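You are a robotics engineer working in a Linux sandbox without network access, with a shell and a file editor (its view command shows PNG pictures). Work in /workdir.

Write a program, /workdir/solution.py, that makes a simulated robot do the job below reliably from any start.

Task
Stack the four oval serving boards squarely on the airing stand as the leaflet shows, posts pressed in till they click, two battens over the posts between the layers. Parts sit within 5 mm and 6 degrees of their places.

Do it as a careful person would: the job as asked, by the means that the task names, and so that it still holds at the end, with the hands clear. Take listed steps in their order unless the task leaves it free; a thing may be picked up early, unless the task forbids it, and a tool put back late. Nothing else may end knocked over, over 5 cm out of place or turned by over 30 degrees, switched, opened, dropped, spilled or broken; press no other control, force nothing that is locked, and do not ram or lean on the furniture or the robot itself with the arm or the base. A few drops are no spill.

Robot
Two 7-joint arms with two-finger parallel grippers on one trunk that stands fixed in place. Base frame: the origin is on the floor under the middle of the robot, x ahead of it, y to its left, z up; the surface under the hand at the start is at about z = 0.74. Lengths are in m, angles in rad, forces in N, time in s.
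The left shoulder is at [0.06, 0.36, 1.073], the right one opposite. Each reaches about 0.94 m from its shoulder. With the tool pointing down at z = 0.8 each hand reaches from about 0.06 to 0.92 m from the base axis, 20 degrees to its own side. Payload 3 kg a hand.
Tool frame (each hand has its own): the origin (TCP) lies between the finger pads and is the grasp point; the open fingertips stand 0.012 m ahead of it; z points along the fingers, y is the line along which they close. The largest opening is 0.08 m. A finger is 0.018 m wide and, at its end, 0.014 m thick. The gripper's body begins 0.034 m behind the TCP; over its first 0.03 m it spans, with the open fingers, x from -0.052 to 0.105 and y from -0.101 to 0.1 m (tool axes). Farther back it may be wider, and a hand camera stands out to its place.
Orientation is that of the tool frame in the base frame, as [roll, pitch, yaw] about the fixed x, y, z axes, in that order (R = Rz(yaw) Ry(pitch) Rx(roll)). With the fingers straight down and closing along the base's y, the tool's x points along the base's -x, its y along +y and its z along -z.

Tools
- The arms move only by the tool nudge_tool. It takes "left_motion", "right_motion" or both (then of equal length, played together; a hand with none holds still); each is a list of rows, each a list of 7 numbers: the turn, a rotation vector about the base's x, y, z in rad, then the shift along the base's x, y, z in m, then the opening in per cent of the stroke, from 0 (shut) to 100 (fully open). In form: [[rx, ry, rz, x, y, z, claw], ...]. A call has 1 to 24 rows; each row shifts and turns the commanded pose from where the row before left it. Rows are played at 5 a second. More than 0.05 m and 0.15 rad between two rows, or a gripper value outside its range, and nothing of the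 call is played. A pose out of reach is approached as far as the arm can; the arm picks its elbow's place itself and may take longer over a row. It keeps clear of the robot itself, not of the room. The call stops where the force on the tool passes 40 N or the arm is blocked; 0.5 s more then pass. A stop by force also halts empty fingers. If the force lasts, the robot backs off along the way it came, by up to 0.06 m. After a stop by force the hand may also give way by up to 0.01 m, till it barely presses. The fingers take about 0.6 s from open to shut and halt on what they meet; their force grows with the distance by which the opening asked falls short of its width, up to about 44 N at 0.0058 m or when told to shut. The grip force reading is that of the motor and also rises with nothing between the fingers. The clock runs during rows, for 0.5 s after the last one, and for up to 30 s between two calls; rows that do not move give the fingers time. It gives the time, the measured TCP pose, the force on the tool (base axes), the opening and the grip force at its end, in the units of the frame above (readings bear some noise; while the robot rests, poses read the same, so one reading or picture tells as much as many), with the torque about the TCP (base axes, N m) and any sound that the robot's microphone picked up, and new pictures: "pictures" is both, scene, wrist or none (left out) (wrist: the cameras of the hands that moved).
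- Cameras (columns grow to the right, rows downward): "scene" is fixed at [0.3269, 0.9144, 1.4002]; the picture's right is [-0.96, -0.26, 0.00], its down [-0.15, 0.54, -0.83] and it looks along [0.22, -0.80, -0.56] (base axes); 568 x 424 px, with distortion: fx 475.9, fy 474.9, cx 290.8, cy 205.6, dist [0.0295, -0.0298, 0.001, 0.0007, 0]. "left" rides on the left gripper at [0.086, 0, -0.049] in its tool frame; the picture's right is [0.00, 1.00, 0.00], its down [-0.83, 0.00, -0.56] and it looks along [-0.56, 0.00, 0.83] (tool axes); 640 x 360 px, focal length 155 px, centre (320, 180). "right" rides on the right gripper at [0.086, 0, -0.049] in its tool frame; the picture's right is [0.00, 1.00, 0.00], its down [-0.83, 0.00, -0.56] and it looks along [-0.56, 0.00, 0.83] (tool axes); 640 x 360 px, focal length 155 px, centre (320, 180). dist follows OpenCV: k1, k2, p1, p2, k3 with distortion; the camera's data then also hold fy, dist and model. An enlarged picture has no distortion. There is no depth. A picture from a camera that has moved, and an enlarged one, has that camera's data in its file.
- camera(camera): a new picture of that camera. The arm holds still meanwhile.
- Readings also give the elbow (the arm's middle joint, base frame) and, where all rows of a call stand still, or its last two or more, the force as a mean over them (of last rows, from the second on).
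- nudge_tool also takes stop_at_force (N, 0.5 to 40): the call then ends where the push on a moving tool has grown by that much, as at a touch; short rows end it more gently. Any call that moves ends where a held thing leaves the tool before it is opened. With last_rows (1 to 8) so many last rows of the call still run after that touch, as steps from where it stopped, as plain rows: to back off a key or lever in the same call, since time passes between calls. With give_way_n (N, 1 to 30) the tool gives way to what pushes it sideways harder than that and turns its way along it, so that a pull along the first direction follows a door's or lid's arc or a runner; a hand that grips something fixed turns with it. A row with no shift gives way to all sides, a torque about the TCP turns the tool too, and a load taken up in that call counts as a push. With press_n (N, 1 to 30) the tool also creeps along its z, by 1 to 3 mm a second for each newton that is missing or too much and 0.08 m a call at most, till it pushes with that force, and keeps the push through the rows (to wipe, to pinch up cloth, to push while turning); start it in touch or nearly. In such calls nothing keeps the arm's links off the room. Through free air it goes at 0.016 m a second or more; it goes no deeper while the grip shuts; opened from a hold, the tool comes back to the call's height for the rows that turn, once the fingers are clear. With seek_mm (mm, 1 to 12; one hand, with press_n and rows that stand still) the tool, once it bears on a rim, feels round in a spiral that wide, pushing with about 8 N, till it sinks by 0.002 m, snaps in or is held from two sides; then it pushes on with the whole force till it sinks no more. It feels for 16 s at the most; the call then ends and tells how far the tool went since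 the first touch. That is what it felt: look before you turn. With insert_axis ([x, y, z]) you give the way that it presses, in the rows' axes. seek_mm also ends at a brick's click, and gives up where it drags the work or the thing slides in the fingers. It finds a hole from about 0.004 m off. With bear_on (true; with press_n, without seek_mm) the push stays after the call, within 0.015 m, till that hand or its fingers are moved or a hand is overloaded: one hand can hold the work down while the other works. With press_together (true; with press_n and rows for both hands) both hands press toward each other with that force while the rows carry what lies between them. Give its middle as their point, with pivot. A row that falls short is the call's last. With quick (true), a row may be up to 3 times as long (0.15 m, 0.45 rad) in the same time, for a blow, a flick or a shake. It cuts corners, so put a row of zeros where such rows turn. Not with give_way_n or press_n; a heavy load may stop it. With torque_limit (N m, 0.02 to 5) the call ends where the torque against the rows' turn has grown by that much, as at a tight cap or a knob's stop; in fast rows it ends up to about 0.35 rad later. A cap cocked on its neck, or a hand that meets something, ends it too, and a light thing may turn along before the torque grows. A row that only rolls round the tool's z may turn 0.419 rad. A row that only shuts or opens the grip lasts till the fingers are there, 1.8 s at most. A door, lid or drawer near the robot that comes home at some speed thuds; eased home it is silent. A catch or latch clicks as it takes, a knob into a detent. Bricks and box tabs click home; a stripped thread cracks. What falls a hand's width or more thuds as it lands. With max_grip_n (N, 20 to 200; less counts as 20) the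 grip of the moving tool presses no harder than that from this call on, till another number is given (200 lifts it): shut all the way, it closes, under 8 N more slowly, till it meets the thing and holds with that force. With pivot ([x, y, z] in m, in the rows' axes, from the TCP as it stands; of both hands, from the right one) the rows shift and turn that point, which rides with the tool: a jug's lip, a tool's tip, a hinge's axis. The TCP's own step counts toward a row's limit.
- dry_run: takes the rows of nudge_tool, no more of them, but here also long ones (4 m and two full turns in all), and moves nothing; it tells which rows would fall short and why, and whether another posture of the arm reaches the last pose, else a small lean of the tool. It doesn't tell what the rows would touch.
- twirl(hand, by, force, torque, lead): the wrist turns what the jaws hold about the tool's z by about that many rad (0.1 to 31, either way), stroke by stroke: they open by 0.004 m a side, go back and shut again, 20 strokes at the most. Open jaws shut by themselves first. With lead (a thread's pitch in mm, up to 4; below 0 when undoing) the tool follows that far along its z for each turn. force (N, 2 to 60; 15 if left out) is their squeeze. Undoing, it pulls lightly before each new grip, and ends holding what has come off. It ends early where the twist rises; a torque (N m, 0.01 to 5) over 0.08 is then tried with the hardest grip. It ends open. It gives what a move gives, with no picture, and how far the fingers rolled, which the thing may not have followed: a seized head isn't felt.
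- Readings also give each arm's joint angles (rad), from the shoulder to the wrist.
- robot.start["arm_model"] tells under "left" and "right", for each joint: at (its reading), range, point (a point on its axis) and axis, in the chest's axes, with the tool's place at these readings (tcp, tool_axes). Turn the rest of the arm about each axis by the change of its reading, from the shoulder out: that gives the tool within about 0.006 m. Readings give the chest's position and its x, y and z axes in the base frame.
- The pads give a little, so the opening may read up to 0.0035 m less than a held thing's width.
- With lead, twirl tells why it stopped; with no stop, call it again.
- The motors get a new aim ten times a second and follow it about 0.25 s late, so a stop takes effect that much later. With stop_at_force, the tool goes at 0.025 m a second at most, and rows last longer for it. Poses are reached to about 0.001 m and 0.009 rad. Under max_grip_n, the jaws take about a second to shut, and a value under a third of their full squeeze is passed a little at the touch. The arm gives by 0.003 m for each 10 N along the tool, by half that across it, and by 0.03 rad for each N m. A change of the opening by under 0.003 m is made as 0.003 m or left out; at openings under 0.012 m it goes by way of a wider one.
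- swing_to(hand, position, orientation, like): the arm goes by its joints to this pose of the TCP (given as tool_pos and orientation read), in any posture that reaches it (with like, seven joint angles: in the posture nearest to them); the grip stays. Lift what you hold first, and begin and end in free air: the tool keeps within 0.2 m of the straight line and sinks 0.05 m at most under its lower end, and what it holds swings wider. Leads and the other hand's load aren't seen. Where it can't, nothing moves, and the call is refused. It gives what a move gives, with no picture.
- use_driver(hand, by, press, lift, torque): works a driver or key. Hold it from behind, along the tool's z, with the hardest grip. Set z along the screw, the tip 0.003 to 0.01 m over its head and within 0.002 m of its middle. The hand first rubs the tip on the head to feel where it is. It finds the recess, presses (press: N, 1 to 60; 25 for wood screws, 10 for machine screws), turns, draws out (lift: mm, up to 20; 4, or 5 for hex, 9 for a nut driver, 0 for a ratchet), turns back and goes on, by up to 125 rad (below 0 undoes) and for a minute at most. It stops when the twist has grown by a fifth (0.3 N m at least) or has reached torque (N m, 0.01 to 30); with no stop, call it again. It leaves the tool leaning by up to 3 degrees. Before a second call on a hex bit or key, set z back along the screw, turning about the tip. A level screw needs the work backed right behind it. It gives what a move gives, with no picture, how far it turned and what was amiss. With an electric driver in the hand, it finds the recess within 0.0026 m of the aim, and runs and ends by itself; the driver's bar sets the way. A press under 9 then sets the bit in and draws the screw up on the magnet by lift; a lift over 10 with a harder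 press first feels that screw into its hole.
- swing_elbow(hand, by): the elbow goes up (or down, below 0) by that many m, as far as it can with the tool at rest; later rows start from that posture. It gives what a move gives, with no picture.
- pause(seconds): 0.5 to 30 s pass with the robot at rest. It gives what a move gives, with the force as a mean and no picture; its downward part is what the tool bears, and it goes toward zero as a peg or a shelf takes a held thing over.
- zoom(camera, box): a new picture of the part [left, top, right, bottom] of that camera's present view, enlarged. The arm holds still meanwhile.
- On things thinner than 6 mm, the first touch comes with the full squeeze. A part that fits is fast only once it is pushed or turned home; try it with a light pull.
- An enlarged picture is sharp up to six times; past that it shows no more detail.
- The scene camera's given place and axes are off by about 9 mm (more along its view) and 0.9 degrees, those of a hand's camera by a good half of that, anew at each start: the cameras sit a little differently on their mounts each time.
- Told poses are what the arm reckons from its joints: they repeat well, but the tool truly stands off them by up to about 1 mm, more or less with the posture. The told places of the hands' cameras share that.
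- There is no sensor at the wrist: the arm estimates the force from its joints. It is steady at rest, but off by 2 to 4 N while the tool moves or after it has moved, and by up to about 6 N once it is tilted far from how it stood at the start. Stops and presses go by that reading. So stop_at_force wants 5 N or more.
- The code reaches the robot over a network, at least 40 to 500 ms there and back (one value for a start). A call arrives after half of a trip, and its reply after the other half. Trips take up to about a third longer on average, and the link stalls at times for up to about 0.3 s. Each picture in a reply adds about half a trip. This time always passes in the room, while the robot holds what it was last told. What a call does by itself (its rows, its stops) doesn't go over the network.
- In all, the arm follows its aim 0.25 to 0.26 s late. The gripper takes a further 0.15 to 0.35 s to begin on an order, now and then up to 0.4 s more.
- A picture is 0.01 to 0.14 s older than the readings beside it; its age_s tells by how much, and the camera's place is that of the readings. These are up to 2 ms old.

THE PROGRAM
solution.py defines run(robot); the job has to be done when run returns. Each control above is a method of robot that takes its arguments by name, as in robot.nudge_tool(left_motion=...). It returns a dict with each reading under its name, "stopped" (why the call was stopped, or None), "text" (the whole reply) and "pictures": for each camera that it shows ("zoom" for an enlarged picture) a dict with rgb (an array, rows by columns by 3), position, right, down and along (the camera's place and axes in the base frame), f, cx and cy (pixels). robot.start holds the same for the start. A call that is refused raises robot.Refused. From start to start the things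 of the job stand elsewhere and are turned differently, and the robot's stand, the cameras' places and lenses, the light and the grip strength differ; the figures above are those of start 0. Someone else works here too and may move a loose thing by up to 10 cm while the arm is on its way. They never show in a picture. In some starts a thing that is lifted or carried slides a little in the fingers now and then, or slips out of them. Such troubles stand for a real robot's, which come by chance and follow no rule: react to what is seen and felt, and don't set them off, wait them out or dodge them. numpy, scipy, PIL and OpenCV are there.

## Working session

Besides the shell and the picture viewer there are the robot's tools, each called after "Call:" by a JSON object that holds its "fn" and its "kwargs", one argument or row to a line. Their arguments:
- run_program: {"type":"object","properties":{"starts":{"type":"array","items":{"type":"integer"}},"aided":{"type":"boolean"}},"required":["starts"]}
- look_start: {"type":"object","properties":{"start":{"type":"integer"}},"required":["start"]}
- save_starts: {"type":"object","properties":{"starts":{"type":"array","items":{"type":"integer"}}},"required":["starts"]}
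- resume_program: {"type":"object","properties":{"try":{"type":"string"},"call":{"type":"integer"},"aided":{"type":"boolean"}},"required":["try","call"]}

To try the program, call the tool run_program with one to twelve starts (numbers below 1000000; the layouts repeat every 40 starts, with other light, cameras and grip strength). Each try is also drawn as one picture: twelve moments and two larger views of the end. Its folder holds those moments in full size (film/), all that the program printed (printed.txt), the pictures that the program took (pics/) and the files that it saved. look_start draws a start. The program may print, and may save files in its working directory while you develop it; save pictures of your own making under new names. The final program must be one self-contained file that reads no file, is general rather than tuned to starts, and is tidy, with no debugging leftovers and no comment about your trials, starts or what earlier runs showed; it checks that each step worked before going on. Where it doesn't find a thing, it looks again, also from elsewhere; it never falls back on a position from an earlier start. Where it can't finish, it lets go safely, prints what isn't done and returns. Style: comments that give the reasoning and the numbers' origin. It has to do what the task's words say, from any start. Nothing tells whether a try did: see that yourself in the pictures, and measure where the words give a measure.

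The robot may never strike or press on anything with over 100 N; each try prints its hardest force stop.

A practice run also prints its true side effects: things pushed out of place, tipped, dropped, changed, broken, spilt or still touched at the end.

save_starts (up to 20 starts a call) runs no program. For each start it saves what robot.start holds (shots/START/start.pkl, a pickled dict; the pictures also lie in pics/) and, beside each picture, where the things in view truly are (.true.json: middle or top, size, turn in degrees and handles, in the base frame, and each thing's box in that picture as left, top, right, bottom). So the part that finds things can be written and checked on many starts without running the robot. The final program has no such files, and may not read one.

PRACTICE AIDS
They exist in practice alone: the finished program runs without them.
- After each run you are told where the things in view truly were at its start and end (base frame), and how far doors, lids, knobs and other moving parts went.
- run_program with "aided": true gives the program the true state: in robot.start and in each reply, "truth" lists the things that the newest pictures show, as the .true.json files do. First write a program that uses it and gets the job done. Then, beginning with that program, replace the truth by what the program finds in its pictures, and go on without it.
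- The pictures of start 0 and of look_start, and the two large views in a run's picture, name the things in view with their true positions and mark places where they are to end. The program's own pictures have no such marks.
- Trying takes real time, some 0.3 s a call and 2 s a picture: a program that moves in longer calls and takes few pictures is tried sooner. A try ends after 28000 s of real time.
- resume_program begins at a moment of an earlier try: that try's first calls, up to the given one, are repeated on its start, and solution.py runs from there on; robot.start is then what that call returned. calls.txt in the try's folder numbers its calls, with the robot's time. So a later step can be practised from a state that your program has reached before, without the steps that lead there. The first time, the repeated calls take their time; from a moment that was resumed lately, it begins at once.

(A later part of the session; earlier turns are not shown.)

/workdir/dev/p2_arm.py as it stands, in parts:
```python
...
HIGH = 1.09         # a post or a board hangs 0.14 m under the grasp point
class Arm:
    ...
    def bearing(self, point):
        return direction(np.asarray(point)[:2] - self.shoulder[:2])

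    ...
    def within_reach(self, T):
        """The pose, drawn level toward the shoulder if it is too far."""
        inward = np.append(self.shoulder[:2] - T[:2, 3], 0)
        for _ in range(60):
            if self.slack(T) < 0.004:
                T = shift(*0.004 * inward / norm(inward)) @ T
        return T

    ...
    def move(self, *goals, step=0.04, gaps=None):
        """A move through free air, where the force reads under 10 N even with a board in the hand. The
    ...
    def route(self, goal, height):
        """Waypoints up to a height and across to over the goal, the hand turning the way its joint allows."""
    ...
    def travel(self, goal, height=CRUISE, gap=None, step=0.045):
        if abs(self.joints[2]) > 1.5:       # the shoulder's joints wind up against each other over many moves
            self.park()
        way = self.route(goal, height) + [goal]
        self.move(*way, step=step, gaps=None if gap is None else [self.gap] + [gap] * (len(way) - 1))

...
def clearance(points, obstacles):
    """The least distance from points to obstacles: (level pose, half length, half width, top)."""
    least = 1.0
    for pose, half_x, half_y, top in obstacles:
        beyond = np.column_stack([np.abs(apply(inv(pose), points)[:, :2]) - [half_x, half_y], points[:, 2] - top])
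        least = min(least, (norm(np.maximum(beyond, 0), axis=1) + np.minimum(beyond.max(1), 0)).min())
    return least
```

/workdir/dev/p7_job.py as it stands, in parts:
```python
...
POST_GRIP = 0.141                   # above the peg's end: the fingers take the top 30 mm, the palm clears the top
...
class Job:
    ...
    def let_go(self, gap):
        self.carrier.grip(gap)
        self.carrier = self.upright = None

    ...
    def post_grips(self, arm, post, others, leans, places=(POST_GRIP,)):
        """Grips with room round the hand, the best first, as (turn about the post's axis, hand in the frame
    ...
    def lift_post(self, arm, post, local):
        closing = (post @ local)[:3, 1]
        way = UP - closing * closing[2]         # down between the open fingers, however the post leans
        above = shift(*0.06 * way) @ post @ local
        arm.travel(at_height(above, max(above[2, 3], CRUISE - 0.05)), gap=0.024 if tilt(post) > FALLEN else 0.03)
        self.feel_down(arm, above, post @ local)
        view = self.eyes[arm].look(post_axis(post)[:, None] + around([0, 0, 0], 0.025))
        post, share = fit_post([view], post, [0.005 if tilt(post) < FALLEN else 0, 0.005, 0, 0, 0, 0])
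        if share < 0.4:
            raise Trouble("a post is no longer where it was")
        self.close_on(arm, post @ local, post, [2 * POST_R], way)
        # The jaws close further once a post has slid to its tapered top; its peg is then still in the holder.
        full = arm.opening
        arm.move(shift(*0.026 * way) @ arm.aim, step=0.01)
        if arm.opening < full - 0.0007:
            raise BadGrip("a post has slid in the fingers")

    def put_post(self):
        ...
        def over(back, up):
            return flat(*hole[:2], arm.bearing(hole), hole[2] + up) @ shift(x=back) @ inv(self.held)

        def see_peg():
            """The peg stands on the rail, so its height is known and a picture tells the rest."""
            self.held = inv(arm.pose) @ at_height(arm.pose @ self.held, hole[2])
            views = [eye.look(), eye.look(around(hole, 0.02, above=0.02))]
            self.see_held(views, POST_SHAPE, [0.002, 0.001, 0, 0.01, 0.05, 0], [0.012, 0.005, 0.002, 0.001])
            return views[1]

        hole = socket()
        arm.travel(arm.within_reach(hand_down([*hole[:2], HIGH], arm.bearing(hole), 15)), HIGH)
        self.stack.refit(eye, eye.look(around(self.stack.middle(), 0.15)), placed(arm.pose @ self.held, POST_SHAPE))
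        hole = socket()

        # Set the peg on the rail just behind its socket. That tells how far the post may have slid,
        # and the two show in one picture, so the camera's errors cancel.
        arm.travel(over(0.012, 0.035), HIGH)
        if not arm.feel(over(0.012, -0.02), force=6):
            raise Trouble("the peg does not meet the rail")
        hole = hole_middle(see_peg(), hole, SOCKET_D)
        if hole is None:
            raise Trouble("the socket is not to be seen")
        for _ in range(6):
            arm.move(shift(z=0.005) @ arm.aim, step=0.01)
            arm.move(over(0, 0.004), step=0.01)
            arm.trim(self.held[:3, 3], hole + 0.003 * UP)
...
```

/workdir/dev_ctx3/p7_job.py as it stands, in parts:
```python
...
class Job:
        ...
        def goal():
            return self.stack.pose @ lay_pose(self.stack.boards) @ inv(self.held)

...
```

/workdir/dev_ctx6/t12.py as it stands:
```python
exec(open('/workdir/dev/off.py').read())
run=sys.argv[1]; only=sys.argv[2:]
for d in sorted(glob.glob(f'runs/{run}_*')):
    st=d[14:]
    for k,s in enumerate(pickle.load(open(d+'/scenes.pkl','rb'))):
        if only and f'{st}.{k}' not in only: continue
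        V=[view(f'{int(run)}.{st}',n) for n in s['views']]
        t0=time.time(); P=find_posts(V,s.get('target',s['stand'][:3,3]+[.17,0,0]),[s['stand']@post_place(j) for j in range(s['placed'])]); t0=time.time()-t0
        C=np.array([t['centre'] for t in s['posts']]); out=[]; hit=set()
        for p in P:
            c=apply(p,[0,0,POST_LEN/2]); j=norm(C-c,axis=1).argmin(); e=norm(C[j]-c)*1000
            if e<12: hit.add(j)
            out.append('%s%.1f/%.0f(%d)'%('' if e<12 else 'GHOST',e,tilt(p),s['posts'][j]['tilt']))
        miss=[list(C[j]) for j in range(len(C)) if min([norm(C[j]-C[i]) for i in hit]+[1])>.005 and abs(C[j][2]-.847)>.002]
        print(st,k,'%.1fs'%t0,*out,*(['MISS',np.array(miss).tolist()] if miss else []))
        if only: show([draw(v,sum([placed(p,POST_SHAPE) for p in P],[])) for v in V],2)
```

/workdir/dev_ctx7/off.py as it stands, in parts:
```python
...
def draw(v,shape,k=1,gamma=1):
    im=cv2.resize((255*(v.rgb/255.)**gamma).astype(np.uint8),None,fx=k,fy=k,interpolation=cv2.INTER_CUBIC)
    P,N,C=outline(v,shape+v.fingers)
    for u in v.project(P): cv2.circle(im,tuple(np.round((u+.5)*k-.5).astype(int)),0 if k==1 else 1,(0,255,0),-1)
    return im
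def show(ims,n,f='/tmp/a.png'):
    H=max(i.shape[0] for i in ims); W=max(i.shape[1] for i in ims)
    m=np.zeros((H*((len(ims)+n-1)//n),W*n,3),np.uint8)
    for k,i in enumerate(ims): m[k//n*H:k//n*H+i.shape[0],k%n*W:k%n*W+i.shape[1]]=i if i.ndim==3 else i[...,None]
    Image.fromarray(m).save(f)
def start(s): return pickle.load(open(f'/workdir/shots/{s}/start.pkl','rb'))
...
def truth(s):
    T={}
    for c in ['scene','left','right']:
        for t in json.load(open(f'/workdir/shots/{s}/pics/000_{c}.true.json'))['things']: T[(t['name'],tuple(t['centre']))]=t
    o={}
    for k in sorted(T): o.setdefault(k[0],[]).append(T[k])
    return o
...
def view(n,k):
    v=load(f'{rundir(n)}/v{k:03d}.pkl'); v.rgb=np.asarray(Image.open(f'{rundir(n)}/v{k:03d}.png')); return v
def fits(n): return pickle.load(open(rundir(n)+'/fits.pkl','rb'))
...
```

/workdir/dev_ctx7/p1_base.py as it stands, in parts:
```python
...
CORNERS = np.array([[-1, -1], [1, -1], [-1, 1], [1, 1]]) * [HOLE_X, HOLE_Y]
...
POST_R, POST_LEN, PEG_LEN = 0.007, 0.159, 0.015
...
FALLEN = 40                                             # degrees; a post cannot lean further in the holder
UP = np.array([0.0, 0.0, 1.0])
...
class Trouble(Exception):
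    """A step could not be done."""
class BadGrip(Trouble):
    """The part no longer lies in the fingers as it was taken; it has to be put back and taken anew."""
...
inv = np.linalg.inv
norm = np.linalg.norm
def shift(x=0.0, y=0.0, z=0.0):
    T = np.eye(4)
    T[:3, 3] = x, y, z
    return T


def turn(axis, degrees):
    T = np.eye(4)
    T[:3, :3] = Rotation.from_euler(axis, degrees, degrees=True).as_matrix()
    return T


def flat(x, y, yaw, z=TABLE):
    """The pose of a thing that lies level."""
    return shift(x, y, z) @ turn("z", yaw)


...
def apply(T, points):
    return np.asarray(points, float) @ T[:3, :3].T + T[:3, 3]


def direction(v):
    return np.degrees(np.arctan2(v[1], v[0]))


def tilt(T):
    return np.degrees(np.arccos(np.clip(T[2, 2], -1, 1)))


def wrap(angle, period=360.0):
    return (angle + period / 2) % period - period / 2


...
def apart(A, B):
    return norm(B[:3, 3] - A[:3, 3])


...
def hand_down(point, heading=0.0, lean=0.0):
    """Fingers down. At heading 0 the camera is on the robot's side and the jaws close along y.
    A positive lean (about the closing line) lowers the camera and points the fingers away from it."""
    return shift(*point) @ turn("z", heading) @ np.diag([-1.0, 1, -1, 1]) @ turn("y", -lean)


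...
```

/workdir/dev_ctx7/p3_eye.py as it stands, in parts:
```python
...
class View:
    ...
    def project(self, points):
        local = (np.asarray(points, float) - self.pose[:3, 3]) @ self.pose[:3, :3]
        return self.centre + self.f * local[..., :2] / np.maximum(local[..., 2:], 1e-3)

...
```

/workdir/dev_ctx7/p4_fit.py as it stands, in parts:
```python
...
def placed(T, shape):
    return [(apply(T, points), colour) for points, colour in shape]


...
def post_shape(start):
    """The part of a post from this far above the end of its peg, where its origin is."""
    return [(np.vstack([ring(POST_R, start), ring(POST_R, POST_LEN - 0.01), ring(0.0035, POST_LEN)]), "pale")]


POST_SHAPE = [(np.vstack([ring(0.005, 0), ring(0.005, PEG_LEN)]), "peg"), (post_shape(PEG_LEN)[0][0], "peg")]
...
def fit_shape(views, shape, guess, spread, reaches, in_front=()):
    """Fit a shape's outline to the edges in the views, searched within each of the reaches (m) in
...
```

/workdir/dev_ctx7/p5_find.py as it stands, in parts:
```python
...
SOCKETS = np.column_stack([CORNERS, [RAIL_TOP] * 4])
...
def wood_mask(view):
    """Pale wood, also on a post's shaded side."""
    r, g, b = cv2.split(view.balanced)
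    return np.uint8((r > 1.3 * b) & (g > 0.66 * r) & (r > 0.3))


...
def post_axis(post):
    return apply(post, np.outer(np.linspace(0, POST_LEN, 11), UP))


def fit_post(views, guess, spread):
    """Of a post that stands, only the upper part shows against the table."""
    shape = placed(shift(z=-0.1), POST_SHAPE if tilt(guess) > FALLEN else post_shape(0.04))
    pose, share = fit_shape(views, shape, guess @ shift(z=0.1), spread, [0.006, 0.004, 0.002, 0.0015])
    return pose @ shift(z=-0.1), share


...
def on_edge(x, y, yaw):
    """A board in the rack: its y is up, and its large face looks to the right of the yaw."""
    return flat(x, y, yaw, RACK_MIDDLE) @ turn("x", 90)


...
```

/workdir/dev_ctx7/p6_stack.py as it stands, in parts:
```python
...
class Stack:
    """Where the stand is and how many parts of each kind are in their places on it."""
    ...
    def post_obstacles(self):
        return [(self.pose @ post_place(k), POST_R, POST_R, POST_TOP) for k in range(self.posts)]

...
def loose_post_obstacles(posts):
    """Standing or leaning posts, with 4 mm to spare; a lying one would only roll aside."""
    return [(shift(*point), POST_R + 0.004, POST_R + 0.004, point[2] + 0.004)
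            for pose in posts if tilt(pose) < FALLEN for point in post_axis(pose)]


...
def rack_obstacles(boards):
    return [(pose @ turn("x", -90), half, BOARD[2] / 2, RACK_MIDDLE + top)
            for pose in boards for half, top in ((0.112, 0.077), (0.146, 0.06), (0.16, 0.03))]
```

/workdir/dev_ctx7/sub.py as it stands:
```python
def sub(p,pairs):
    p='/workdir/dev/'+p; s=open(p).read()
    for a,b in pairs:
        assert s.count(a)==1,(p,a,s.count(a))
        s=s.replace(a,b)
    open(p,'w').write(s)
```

View /tmp/a.png

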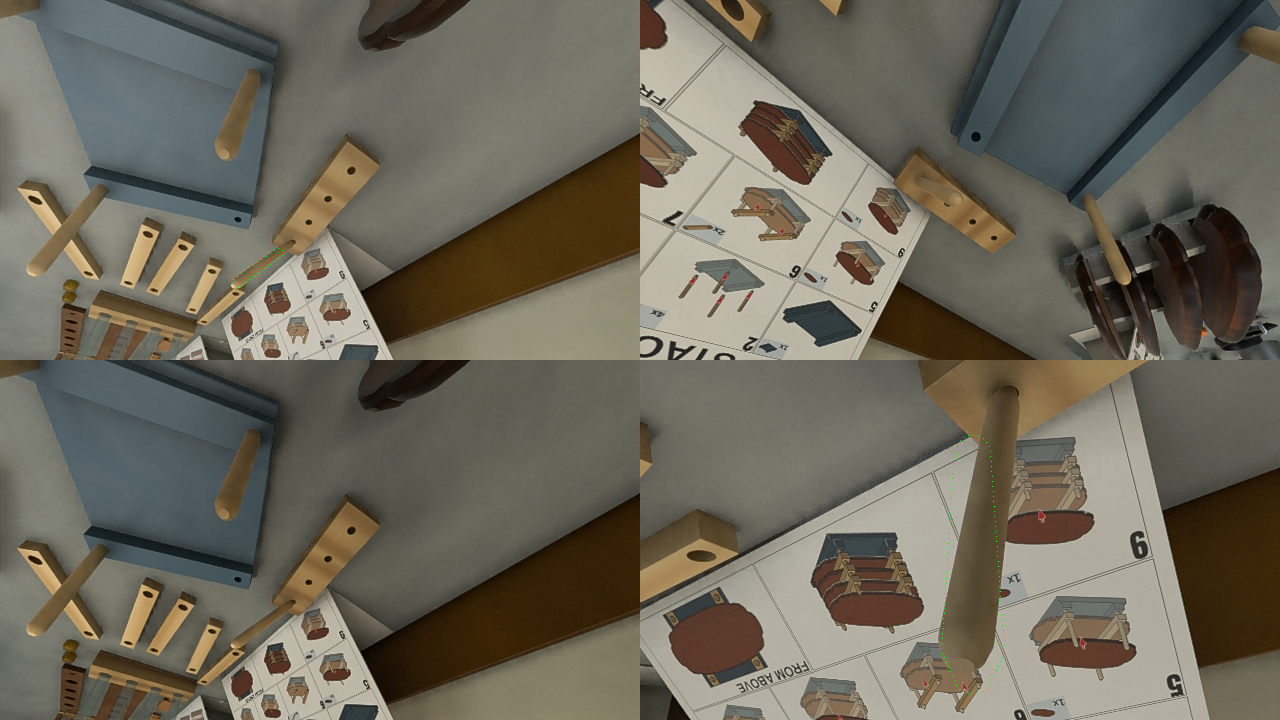

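```bash
cd /workdir && cat dev/t12.py; grep -n "LOOK.*look_round\|FIT.*post_through.*share 0\.[4-9]" runs/031_start58/log.txt | awk '/FIT/' | cut -c1-190; python3 - <<'E'
exec(open('/workdir/dev/off.py').read())
F=fits('31.58')
k=[i for i,f in enumerate(F) if len(f['views'])==4 and f['share']>.44]
f=F[k[1]]; print(f['views'], tilt(f['pose']), f['guess'][:3,3], tilt(f['guess']))
ims=[]
for w in range(4):
    v=view('31.58',f['views'][w]); im=draw(v,placed(f['pose'],f['shape']),k=3)
    c=(v.project(f['pose'][:3,3])*3).astype(int); x0,y0=np.clip(c-[160,160],0,[1600,760]); ims.append(im[y0:y0+320,x0:x0+320])
    m=cv2.resize(wood_mask(v)*255,None,fx=3,fy=3,interpolation=0); ims.append(m[y0:y0+320,x0:x0+320])
show(ims[::2]+ims[1::2],4)
E
```

```text
exec(open('/workdir/dev/off.py').read())
def known(s):
    k=Stack(s['stand']); k.posts=s['placed']; return k.placed_shape()
run=sys.argv[1]; only=sys.argv[2:]
for d in sorted(glob.glob(f'runs/{run}_*')):
    st=d[14:]
    for k,s in enumerate(pickle.load(open(d+'/scenes.pkl','rb'))):
        if only and f'{st}.{k}' not in only: continue
        V=[view(f'{int(run)}.{st}',n) for n in s['views']]
        t0=time.time(); P=find_posts(V,s.get('target',s['stand'][:3,3]+[.17,0,0]),known(s)); t0=time.time()-t0
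        C=np.array([t['centre'] for t in s['posts']]); out=[]; hit=set()
        for p in P:
            c=apply(p,[0,0,POST_LEN/2]); j=norm(C-c,axis=1).argmin(); e=norm(C[j]-c)*1000
            if e<12: hit.add(j)
            out.append('%s%.1f/%.0f(%d)'%('' if e<12 else 'GHOST',e,tilt(p),s['posts'][j]['tilt']))
        miss=[list(C[j]) for j in range(len(C)) if min([norm(C[j]-C[i]) for i in hit]+[1])>.005 and abs(C[j][2]-.847)>.002]
        print(st,k,'%.1fs'%t0,*out,*(['MISS',np.array(miss).tolist()] if miss else []))
        if only: show([draw(v,sum([placed(p,POST_SHAPE) for p in P],[])) for v in V],2)
40:   FIT 8 [9, 10, 11, 12] fit_post<post_through<find_rods share 0.81 d [ 2.2 -0.5 -3. ] [ 0.  -1.7  0. ] at [0.8364 0.1996 0.8472] 20.6
41:   FIT 9 [9, 10, 11, 12] fit_post<post_through<find_rods share 0.74 d [-0.4  0.1 -1.2] [-0.1 -1.1 -0. ] at [0.8383 0.0497 0.8475] 130.9
42:   FIT 10 [9, 10, 11, 12] fit_post<post_through<find_rods share 0.78 d [-0.   0.6 -1.9] [-0.1 -0.4 -0. ] at [0.8371 0.1496 0.8474] 122.9
43:   FIT 11 [9, 10, 11, 12] fit_post<post_through<find_rods share 0.75 d [-0.5  0.3 -1.5] [-0.1 -0.2 -0. ] at [0.8379 0.0997 0.8474] 150.5
157:   FIT 33 [26, 27, 28, 29] fit_post<post_through<find_rods share 0.52 d [ 0.5 -1.9 -7.8] [-4.3 -1.1  0. ] at [0.8009 0.041  0.8426] 172.0
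177:   FIT 45 [30, 31, 32, 33] fit_post<post_through<find_rods share 0.56 d [-0.7  2.4 -6.1] [-3.1 -0.5  0. ] at [0.7947 0.0418 0.8515] 165.8
198:   FIT 51 [35, 36, 37, 38] fit_post<post_through<find_rods share 0.45 d [  0.1   1.1 -11.6] [-2.5 -1.5 -0. ] at [0.7998 0.0394 0.844 ] 171.0
218:   FIT 63 [39, 40, 41, 42] fit_post<post_through<find_rods share 0.53 d [-0.7  2.6 -6. ] [-3.3 -0.5  0. ] at [0.7956 0.0417 0.8504] 165.7
242:   FIT 72 [44, 45, 46, 47] fit_post<post_through<find_rods share 0.53 d [ 0.6 -2.1 -8.5] [-4.4 -1.   0. ] at [0.8008 0.041  0.8425] 171.9
262:   FIT 84 [48, 49, 50, 51] fit_post<post_through<find_rods share 0.55 d [-0.5  1.2 -7.8] [-3.6 -0.7 -0. ] at [0.7976 0.0407 0.8476] 167.8
283:   FIT 90 [53, 54, 55, 56] fit_post<post_through<find_rods share 0.50 d [ 0.5 -1.7 -7.4] [-4.1 -0.9 -0. ] at [0.8001 0.0415 0.8437] 172.6
303:   FIT 102 [57, 58, 59, 60] fit_post<post_through<find_rods share 0.60 d [-0.8  1.5 -8.5] [-2.9 -0.4  0. ] at [0.799  0.0403 0.8457] 171.1
326:   FIT 110 [62, 63, 64, 65] fit_post<post_through<find_rods share 0.49 d [  0.1   0.3 -12.4] [-4.2 -1.4 -0. ] at [0.8004 0.0401 0.843 ] 170.5
346:   FIT 122 [66, 67, 68, 69] fit_post<post_through<find_rods share 0.52 d [-0.6  1.5 -7.4] [-2.6 -0.2  0. ] at [0.7963 0.041  0.8495] 167.4
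368:   FIT 129 [71, 72, 73, 74] fit_post<post_through<find_rods share 0.48 d [ 0.5 -1.  -9. ] [-4.  -1.1  0. ] at [0.8003 0.0406 0.843 ] 171.9
388:   FIT 141 [75, 76, 77, 78] fit_post<post_through<find_rods share 0.58 d [-0.9  2.8 -8.6] [-3.2 -0.3 -0. ] at [0.7975 0.0406 0.8476] 168.4
410:   FIT 148 [80, 81, 82, 83] fit_post<post_through<find_rods share 0.45 d [ 0.9 -0.5 -8.5] [-2.7 -1.4  0. ] at [0.7997 0.0398 0.8436] 171.1
430:   FIT 160 [84, 85, 86, 87] fit_post<post_through<find_rods share 0.65 d [-0.5  1.  -7.8] [-3.7 -1.  -0. ] at [0.7998 0.0399 0.8444] 170.0
[9, 10, 11, 12] 0.3609563257108913 [0.838  0.0501 0.8487] 1.399184440821747
```

View /tmp/a.png

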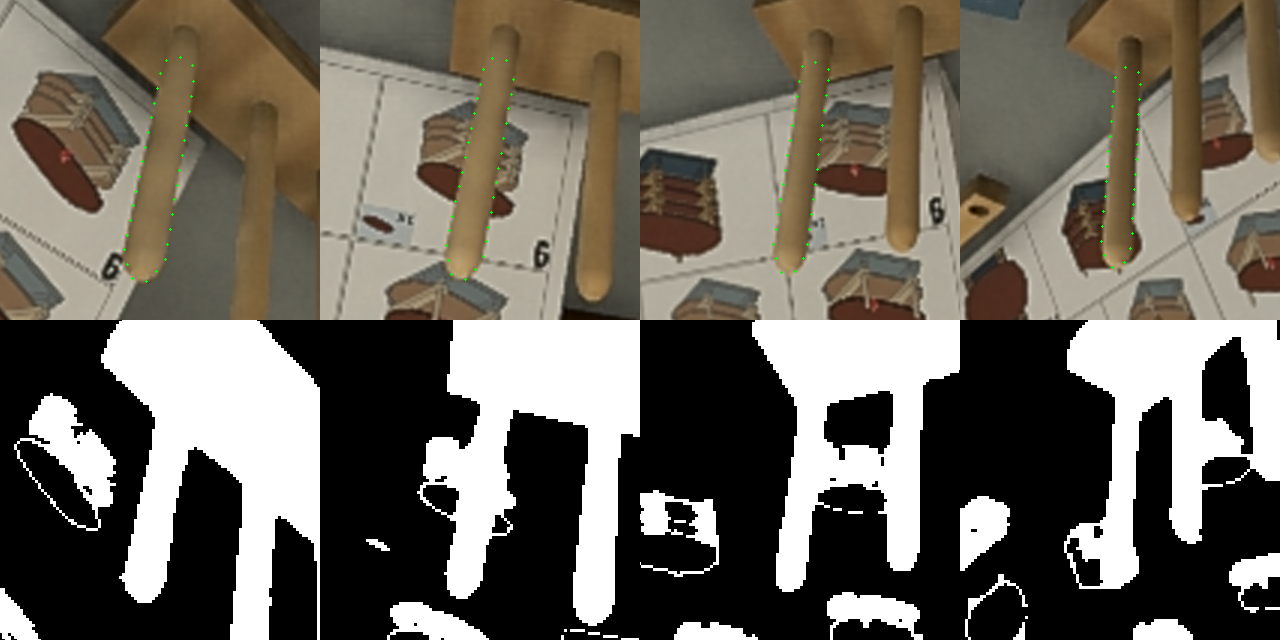

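```bash
cd /workdir && python3 - <<'E'
exec(open('/workdir/dev/off.py').read())
F=fits('31.58')
ims=[]
for k in (33,45):
  f=F[k]; print(f['views'], tilt(f['pose']), f['guess'][:3,3], tilt(f['guess']), direction(f['guess'][:,2]), direction(f['pose'][:,2]))
  for w in range(4):
    v=view('31.58',f['views'][w]); im=draw(v,placed(f['pose'],f['shape']),k=3)
    c=(v.project(f['pose'][:3,3])*3).astype(int); x0,y0=np.clip(c-[160,160],0,[1600,760]); ims.append(im[y0:y0+320,x0:x0+320])
show(ims,4)
E
```

```text
[26, 27, 28, 29] 33.23092702015309 [0.7967 0.0396 0.8494] 34.0633378821493 171.97942601119817 179.8688100413566
[30, 31, 32, 33] 34.83752609887815 [0.7914 0.0451 0.8561] 35.19994684722273 165.7549214563078 171.2579183017844
```

View /tmp/a.png

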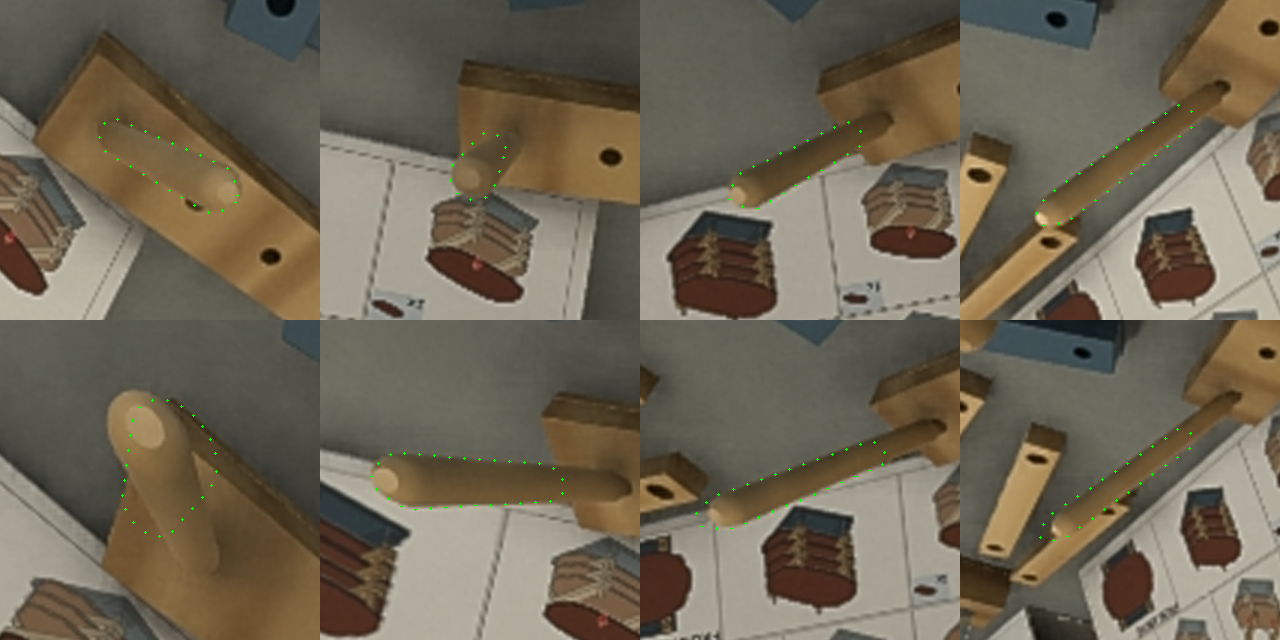

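```bash
cd /workdir && cat > /tmp/t.py <<'E'
exec(open('/workdir/dev/off.py').read())
F=fits('31.58')
c0=np.array([0.812,0.046,0.825])
def rep(p,s): return '%.2f %.1fmm %.0f/%.0f'%(s,norm(apply(p,[0,0,POST_LEN/2])-c0)*1000,tilt(p),direction(p[:,2]))
for k in (33,45,51,63,84,102,141,160):
    f=F[k]; V=[view('31.58',n) for n in f['views']]
    g=f['guess']@shift(z=-.1); sp=[0.006, 0.006, 0.004, 0.05, 0.05, 0]
    p,s=fit_post(V,g,sp); out=[rep(p,s)]
    q=p
    for i in range(4): q,s=fit_post(V,q,sp)
    out.append('iter '+rep(q,s))
    t=time.time()
    R=[fit_post(V,p@shift(z=POST_LEN)@turn('x',a)@turn('y',b)@shift(z=-POST_LEN),sp) for a,b in product((-8,0,8),repeat=2)]
    q,s=max(R,key=lambda r:r[1]); out.append('multi '+rep(q,s)); q,s=fit_post(V,q,sp); out.append(rep(q,s)+' %.1fs'%(time.time()-t))
    print(k,' | '.join(out))
E
python3 /tmp/t.py; python3 dev/t12.py 023 > /tmp/t12_before.txt; cat /tmp/t12_before.txt
```

```text
33 0.52 5.1mm 33/180 | iter 0.50 4.0mm 34/-179 | multi 0.52 4.3mm 33/-179 | 0.51 3.3mm 34/-177 0.2s
45 0.56 12.7mm 35/171 | iter 0.69 3.9mm 34/-178 | multi 0.68 5.0mm 34/180 | 0.66 4.4mm 34/-179 0.2s
51 0.45 7.8mm 33/176 | iter 0.51 1.5mm 33/-174 | multi 0.53 3.0mm 34/-177 | 0.53 2.1mm 34/-176 0.2s
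63 0.53 11.6mm 35/171 | iter 0.68 5.8mm 34/179 | multi 0.68 5.5mm 34/179 | 0.69 5.6mm 34/179 0.2s
84 0.55 9.1mm 35/174 | iter 0.67 4.2mm 34/-179 | multi 0.67 9.1mm 33/174 | 0.62 5.7mm 34/179 0.2s
102 0.60 7.6mm 34/176 | iter 0.68 4.6mm 34/-179 | multi 0.77 8.2mm 33/176 | 0.69 4.8mm 34/-179 0.2s
141 0.58 9.2mm 34/174 | iter 0.69 4.8mm 34/-179 | multi 0.74 10.4mm 33/172 | 0.63 6.2mm 34/178 0.2s
160 0.65 7.2mm 34/177 | iter 0.66 5.1mm 34/180 | multi 0.72 8.1mm 34/176 | 0.69 5.8mm 34/179 0.2s
11 0 1.2s 0.9/0(0) 0.8/0(0) 1.3/0(0) 1.0/0(0)
11 1 1.1s 1.5/0(0) 1.7/0(0) 1.0/0(0)
11 2 1.1s 1.1/0(0) 1.3/0(0) 1.2/0(1)
11 3 1.0s 1.4/0(0) 1.5/0(0) 1.0/0(1)
13 0 1.0s 1.1/0(0) 1.1/0(0) 2.1/0(0) 2.0/0(0)
13 1 1.1s 0.6/0(0) 0.9/0(0) 2.4/0(0)
13 2 0.9s 1.1/0(0) 0.9/0(0) 1.9/0(0)
13 3 1.0s 0.8/0(0) 0.9/0(0) 1.5/0(0)
17 0 1.0s 1.9/0(0) 2.1/0(0) 3.0/0(0) MISS [[0.803, 0.322, 0.826]]
17 1 0.9s 1.2/9(9) 2.0/0(0) MISS [[0.803, 0.325, 0.826]]
17 2 0.9s 2.0/10(10) 2.7/0(0) MISS [[0.803, 0.326, 0.827]]
17 3 0.9s 1.8/0(0) 1.7/15(15) MISS [[0.806, 0.32, 0.827]]
21 0 1.1s 2.2/0(0) 2.3/0(0) 2.6/0(0) 2.9/0(0)
21 1 0.9s 2.6/0(0) 2.5/0(0) 2.0/0(0) 3.0/0(0)
21 2 1.0s 2.5/90(90) 2.7/0(0) 2.5/0(0) MISS [[0.753, 0.124, 0.827], [0.755, 0.124, 0.827], [0.754, 0.124, 0.827]]
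21 3 1.0s 2.4/90(90) 2.6/0(1) 2.5/0(0) 2.4/0(0)
21 4 0.9s 2.5/90(90) 2.3/0(0) 2.1/0(0) 2.7/0(0)
23 0 1.1s 0.9/0(0) 2.7/0(0) 0.8/0(0) 1.3/0(0)
23 1 1.1s 1.7/0(0) 0.9/0(0) MISS [[0.743, 0.205, 0.827], [0.742, 0.205, 0.827]]
23 2 1.0s 1.3/0(0) 3.0/0(0) 1.4/0(0)
23 3 1.0s 2.5/0(0) 1.1/0(0) 2.7/89(90)
28 0 1.0s 1.1/0(0) 1.8/0(0) 2.0/0(0) MISS [[0.856, 0.363, 0.826]]
28 1 1.0s 1.0/10(10) 1.7/0(0) 2.8/0(0)
28 2 1.0s 1.3/10(10) 1.7/0(0) 2.4/0(1)
28 3 1.1s 1.2/10(10) 2.3/0(1) 2.7/0(0)
39 0 1.1s 0.6/0(0) 0.8/0(0) 2.1/0(0) 1.1/0(0)
39 1 1.1s 0.8/0(0) 1.1/0(0) 1.5/0(0) MISS [[0.743, 0.178, 0.826]]
39 2 1.0s 0.8/0(0) 0.6/0(0) 2.0/0(0) 1.0/0(0)
39 3 1.1s 0.4/0(0) 0.7/0(0) 1.9/0(0) 1.2/0(0)
39 4 1.2s 1.2/0(0) 0.9/0(0) 1.4/0(0) 1.6/0(0)
8 0 1.2s 1.4/0(0) 0.9/0(0) 0.9/0(0) 2.3/0(0)
8 1 1.1s 1.3/0(0) 2.6/0(0) 1.3/0(0)
8 2 1.1s 1.4/0(0) 2.7/0(0) 0.7/0(0)
8 3 1.1s 2.6/0(0) 1.9/0(0) 1.1/0(0)
```

```bash
cd /workdir && cat > /tmp/t.py <<'E'
exec(open('/workdir/dev/off.py').read())
F=fits('31.58')
c0=np.array([0.812,0.046,0.825])
def rep(p,s): return '%.2f %.1fmm %.0f/%.0f tip %s'%(s,norm(apply(p,[0,0,POST_LEN/2])-c0)*1000,tilt(p),direction(p[:,2]),apply(p,[0,0,.141]).round(4))
ims=[]
for k,cl in ((45,34),(63,43),(84,52),(102,61),(141,79)):
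    f=F[k]; V=[view('31.58',n) for n in f['views']]; C=view('31.58',cl)
    g=f['guess']@shift(z=-.1); sp=[0.006, 0.006, 0.004, 0.05, 0.05, 0]
    q=g
    for i in range(3): q,s=fit_post(V,q,sp)
    out=[rep(q,s)]
    p,s=fit_post([C],q,[.005,.005,0,0,0,0]); out.append('fixed %.2f'%s)
    p=q
    for i in range(2): p,s=fit_post([C],p,[.005,.005,0,.05,.05,0])
    out.append('free '+rep(p,s)); ims.append(draw(C,placed(p,POST_SHAPE)))
    print(k,' | '.join(out))
show(ims[:4],2)
E
python3 /tmp/t.py
```

```text
45 0.67 4.4mm 34/-179 tip [0.7778 0.0412 0.8773] | fixed 0.43 | free 0.73 1.6mm 32/-173 tip [0.7789 0.0409 0.878 ]
63 0.73 5.5mm 34/179 tip [0.778  0.0409 0.8771] | fixed 0.41 | free 0.73 1.0mm 34/-174 tip [0.7774 0.042  0.8766]
84 0.66 4.6mm 34/-179 tip [0.7778 0.0411 0.8772] | fixed 0.46 | free 0.76 1.5mm 34/-174 tip [0.7768 0.0417 0.8765]
102 0.69 4.7mm 34/-179 tip [0.7783 0.0407 0.8767] | fixed 0.51 | free 0.70 0.9mm 33/-175 tip [0.778  0.0422 0.8765]
141 0.69 4.6mm 34/-179 tip [0.7783 0.0407 0.8763] | fixed 0.49 | free 0.72 0.9mm 33/-175 tip [0.7782 0.0421 0.8762]
```

View /tmp/a.png

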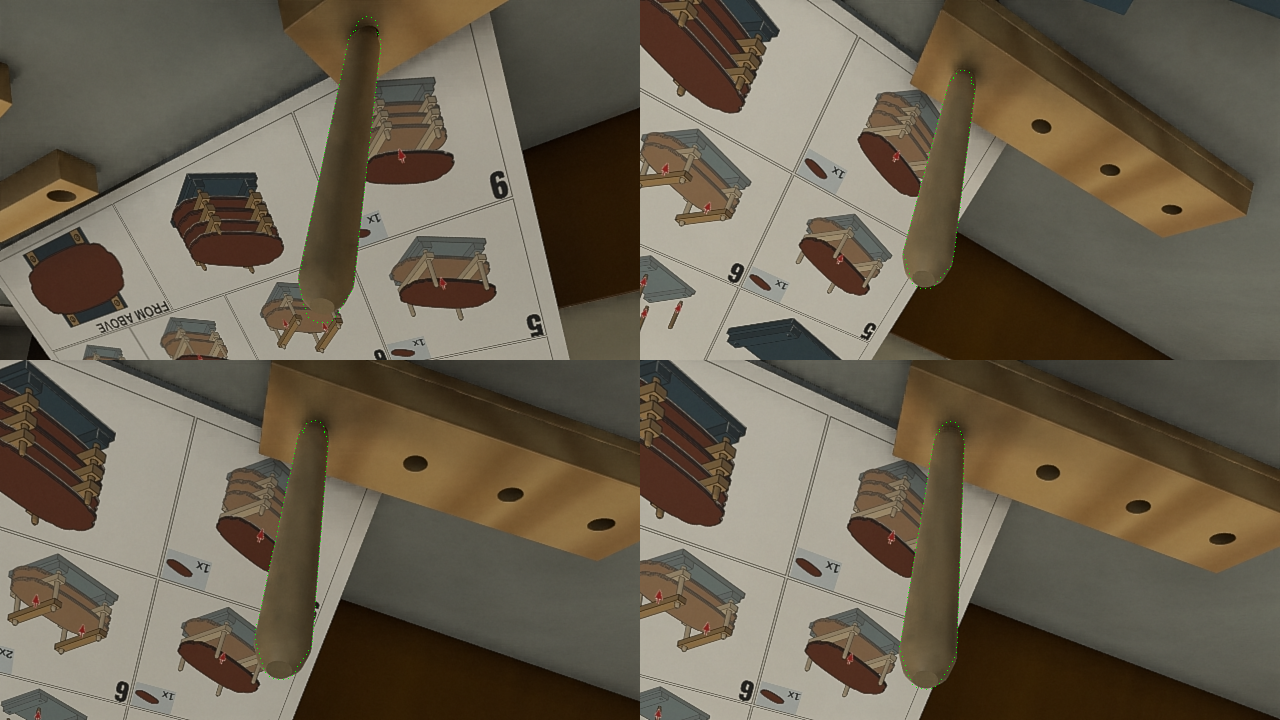

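```bash
cd /workdir && python3 - <<'E'
exec(open('/workdir/dev/sub.py').read())
sub('p5_find.py',[
('''    """Of a post that stands, only the upper part shows against the table."""
    shape = placed(shift(z=-0.1), POST_SHAPE if tilt(guess) > FALLEN else post_shape(0.04))
    pose, share = fit_shape(views, shape, guess @ shift(z=0.1), spread, [0.006, 0.004, 0.002, 0.0015])
    return pose @ shift(z=-0.1), share
''','''    """Of a post that stands, only the upper part shows against the table; its lean takes a few rounds to settle."""
    shape = placed(shift(z=-0.1), POST_SHAPE if tilt(guess) > FALLEN else post_shape(0.04))
    pose = guess @ shift(z=0.1)
    for _ in range(3):
        pose, share = fit_shape(views, shape, pose, spread, [0.006, 0.004, 0.002, 0.0015])
        if share < 0.35 or not 1.5 < tilt(pose) < FALLEN:
            break
    return pose @ shift(z=-0.1), share
''')])
sub('p7_job.py',[
('''        post, share = fit_post([view], post, [0.005 if tilt(post) < FALLEN else 0, 0.005, 0, 0, 0, 0])
''','''        stands, leans = tilt(post) < FALLEN, 1 < tilt(post) < FALLEN
        post, share = fit_post([view], post, [0.005 * stands, 0.005, 0, 0.05 * leans, 0.05 * leans, 0])
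'''),
('''        # The jaws close further once a post has slid to its tapered top; its peg is then still in the holder.
''','''        # The jaws close further once a post has slid 21 mm, to its tapered top; its peg is then still in the holder.
'''),
('''            raise BadGrip("a post has slid in the fingers")
''','''            self.let_go(0.03)
            raise Trouble("a post has slid in the fingers")

    def carry_post(self, goal):
        """Low, so that it does not fall far if it slips out; over the other posts where they may be in the way."""
        arm = self.carrier
        way = arm.route(goal, goal[2, 3])
        axes = [post_axis(T @ self.held) for T in [arm.aim] + way]
        swept = np.reshape([np.linspace(a, b, 50) for a, b in zip(axes, axes[1:])], (-1, 3))
        obstacles = self.stack.post_obstacles() + loose_post_obstacles(self.expected) + self.rack
        if self.stack.posts + len(self.expected) == len(CORNERS) - 1 and clearance(swept, obstacles) > POST_R + 0.008:
            arm.move(*way, step=0.03)
        else:
            arm.travel(goal, HIGH)
'''),
('''        arm.travel(arm.within_reach(hand_down([*hole[:2], HIGH], arm.bearing(hole), 15)), HIGH)
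''','''        self.carry_post(arm.within_reach(hand_down(hole + (POST_GRIP + 0.035) * UP, arm.bearing(hole), 15)))
'''),
('''        arm.travel(over(0.012, 0.035), HIGH)
''','''        if apart(arm.aim, over(0.012, 0.035)) > 0.03:
            self.carry_post(over(0.012, 0.035))
        arm.move(over(0.012, 0.035))
''')])
E
python3 dev/t12.py 023 > /tmp/t12_after.txt; diff <(sed 's/ [0-9.]*s / /' /tmp/t12_before.txt) <(sed 's/ [0-9.]*s / /' /tmp/t12_after.txt) | grep '^>' 
cat > dev/t18.py <<'E'
exec(open('/workdir/dev/off.py').read())
for S in range(40):
    job=Job(types.SimpleNamespace(start=start(S))); arm=job.left
    T=truth(S); st=T['airing stand'][0]; pose=flat(*st['centre'][:2],st['yaw'])
    job.stack=st=Stack(pose @ turn("z", 180 * (abs(wrap(direction(pose[:, 1]) - 40)) > 90)))
    rack=rack_obstacles([on_edge(*t['centre'][:2],t['yaw']) for t in T['oval serving board']])
    P=sorted([flat(*t['centre'][:2],0,.747) for t in T['corner post']],key=lambda p:-p[1,3]); out=[]
    for k,p in enumerate(P):
        st.posts=k; job.expected=P[k+1:]
        by,local=next(job.post_grips(arm,p,job.expected,(15,25,35,50)))
        arm.aim=shift(z=.026)@p@turn('z',by)@local; job.held=inv(local); job.carrier=arm
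        hole=apply(st.pose,SOCKETS[k])
        def mv(*way,**k):
            axes=[post_axis(T@job.held) for T in [arm.aim]+list(way)]
            sw=np.reshape([np.linspace(a,b,50) for a,b in zip(axes,axes[1:])],(-1,3))
            out.append('%3.0f'%(1000*clearance(sw,rack)))
        arm.move=mv; arm.travel=lambda *a,**k: out.append('HIGH')
        job.carry_post(arm.within_reach(hand_down(hole + (POST_GRIP + 0.035) * UP, arm.bearing(hole), 15)))
    if len(P)<4 or any(o=='HIGH' or int(o)<60 for o in out): print(S,*out)
E
python3 dev/t18.py
```

```text
> 17 1 1.3/9(9) 2.0/0(0) MISS [[0.803, 0.325, 0.826]]
> 28 2 1.2/10(10) 1.7/0(0) 2.4/0(1)
1  53 HIGH  68 133
5 104 172  49 215
8  53 103  70 203
17 107 HIGH 181 257
23  53 156  71 226
24  55 198 178 298
27  57 134  57 222
28 HIGH HIGH 139 120
29  45 111  47 202
34  54 123 118 213
```

```bash
cd /workdir; ls; wc -l dev/p[0-9]_*.py; cat dev/mk.sh
```

```text
__pycache__
dev
dev_ctx3
dev_ctx4
dev_ctx5
dev_ctx6
dev_ctx7
pics
runs
shots
solution.py
start0
  129 dev/p1_base.py
  214 dev/p2_arm.py
  152 dev/p3_eye.py
  164 dev/p4_fit.py
  306 dev/p5_find.py
   94 dev/p6_stack.py
  709 dev/p7_job.py
 1768 total
#!/bin/sh
# experiment build: library + debug hooks + one experiment
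cd /workdir; cat dev/p[0-9]_*.py dev/dbg.py "$@" > solution.py; python3 -m py_compile solution.py
```

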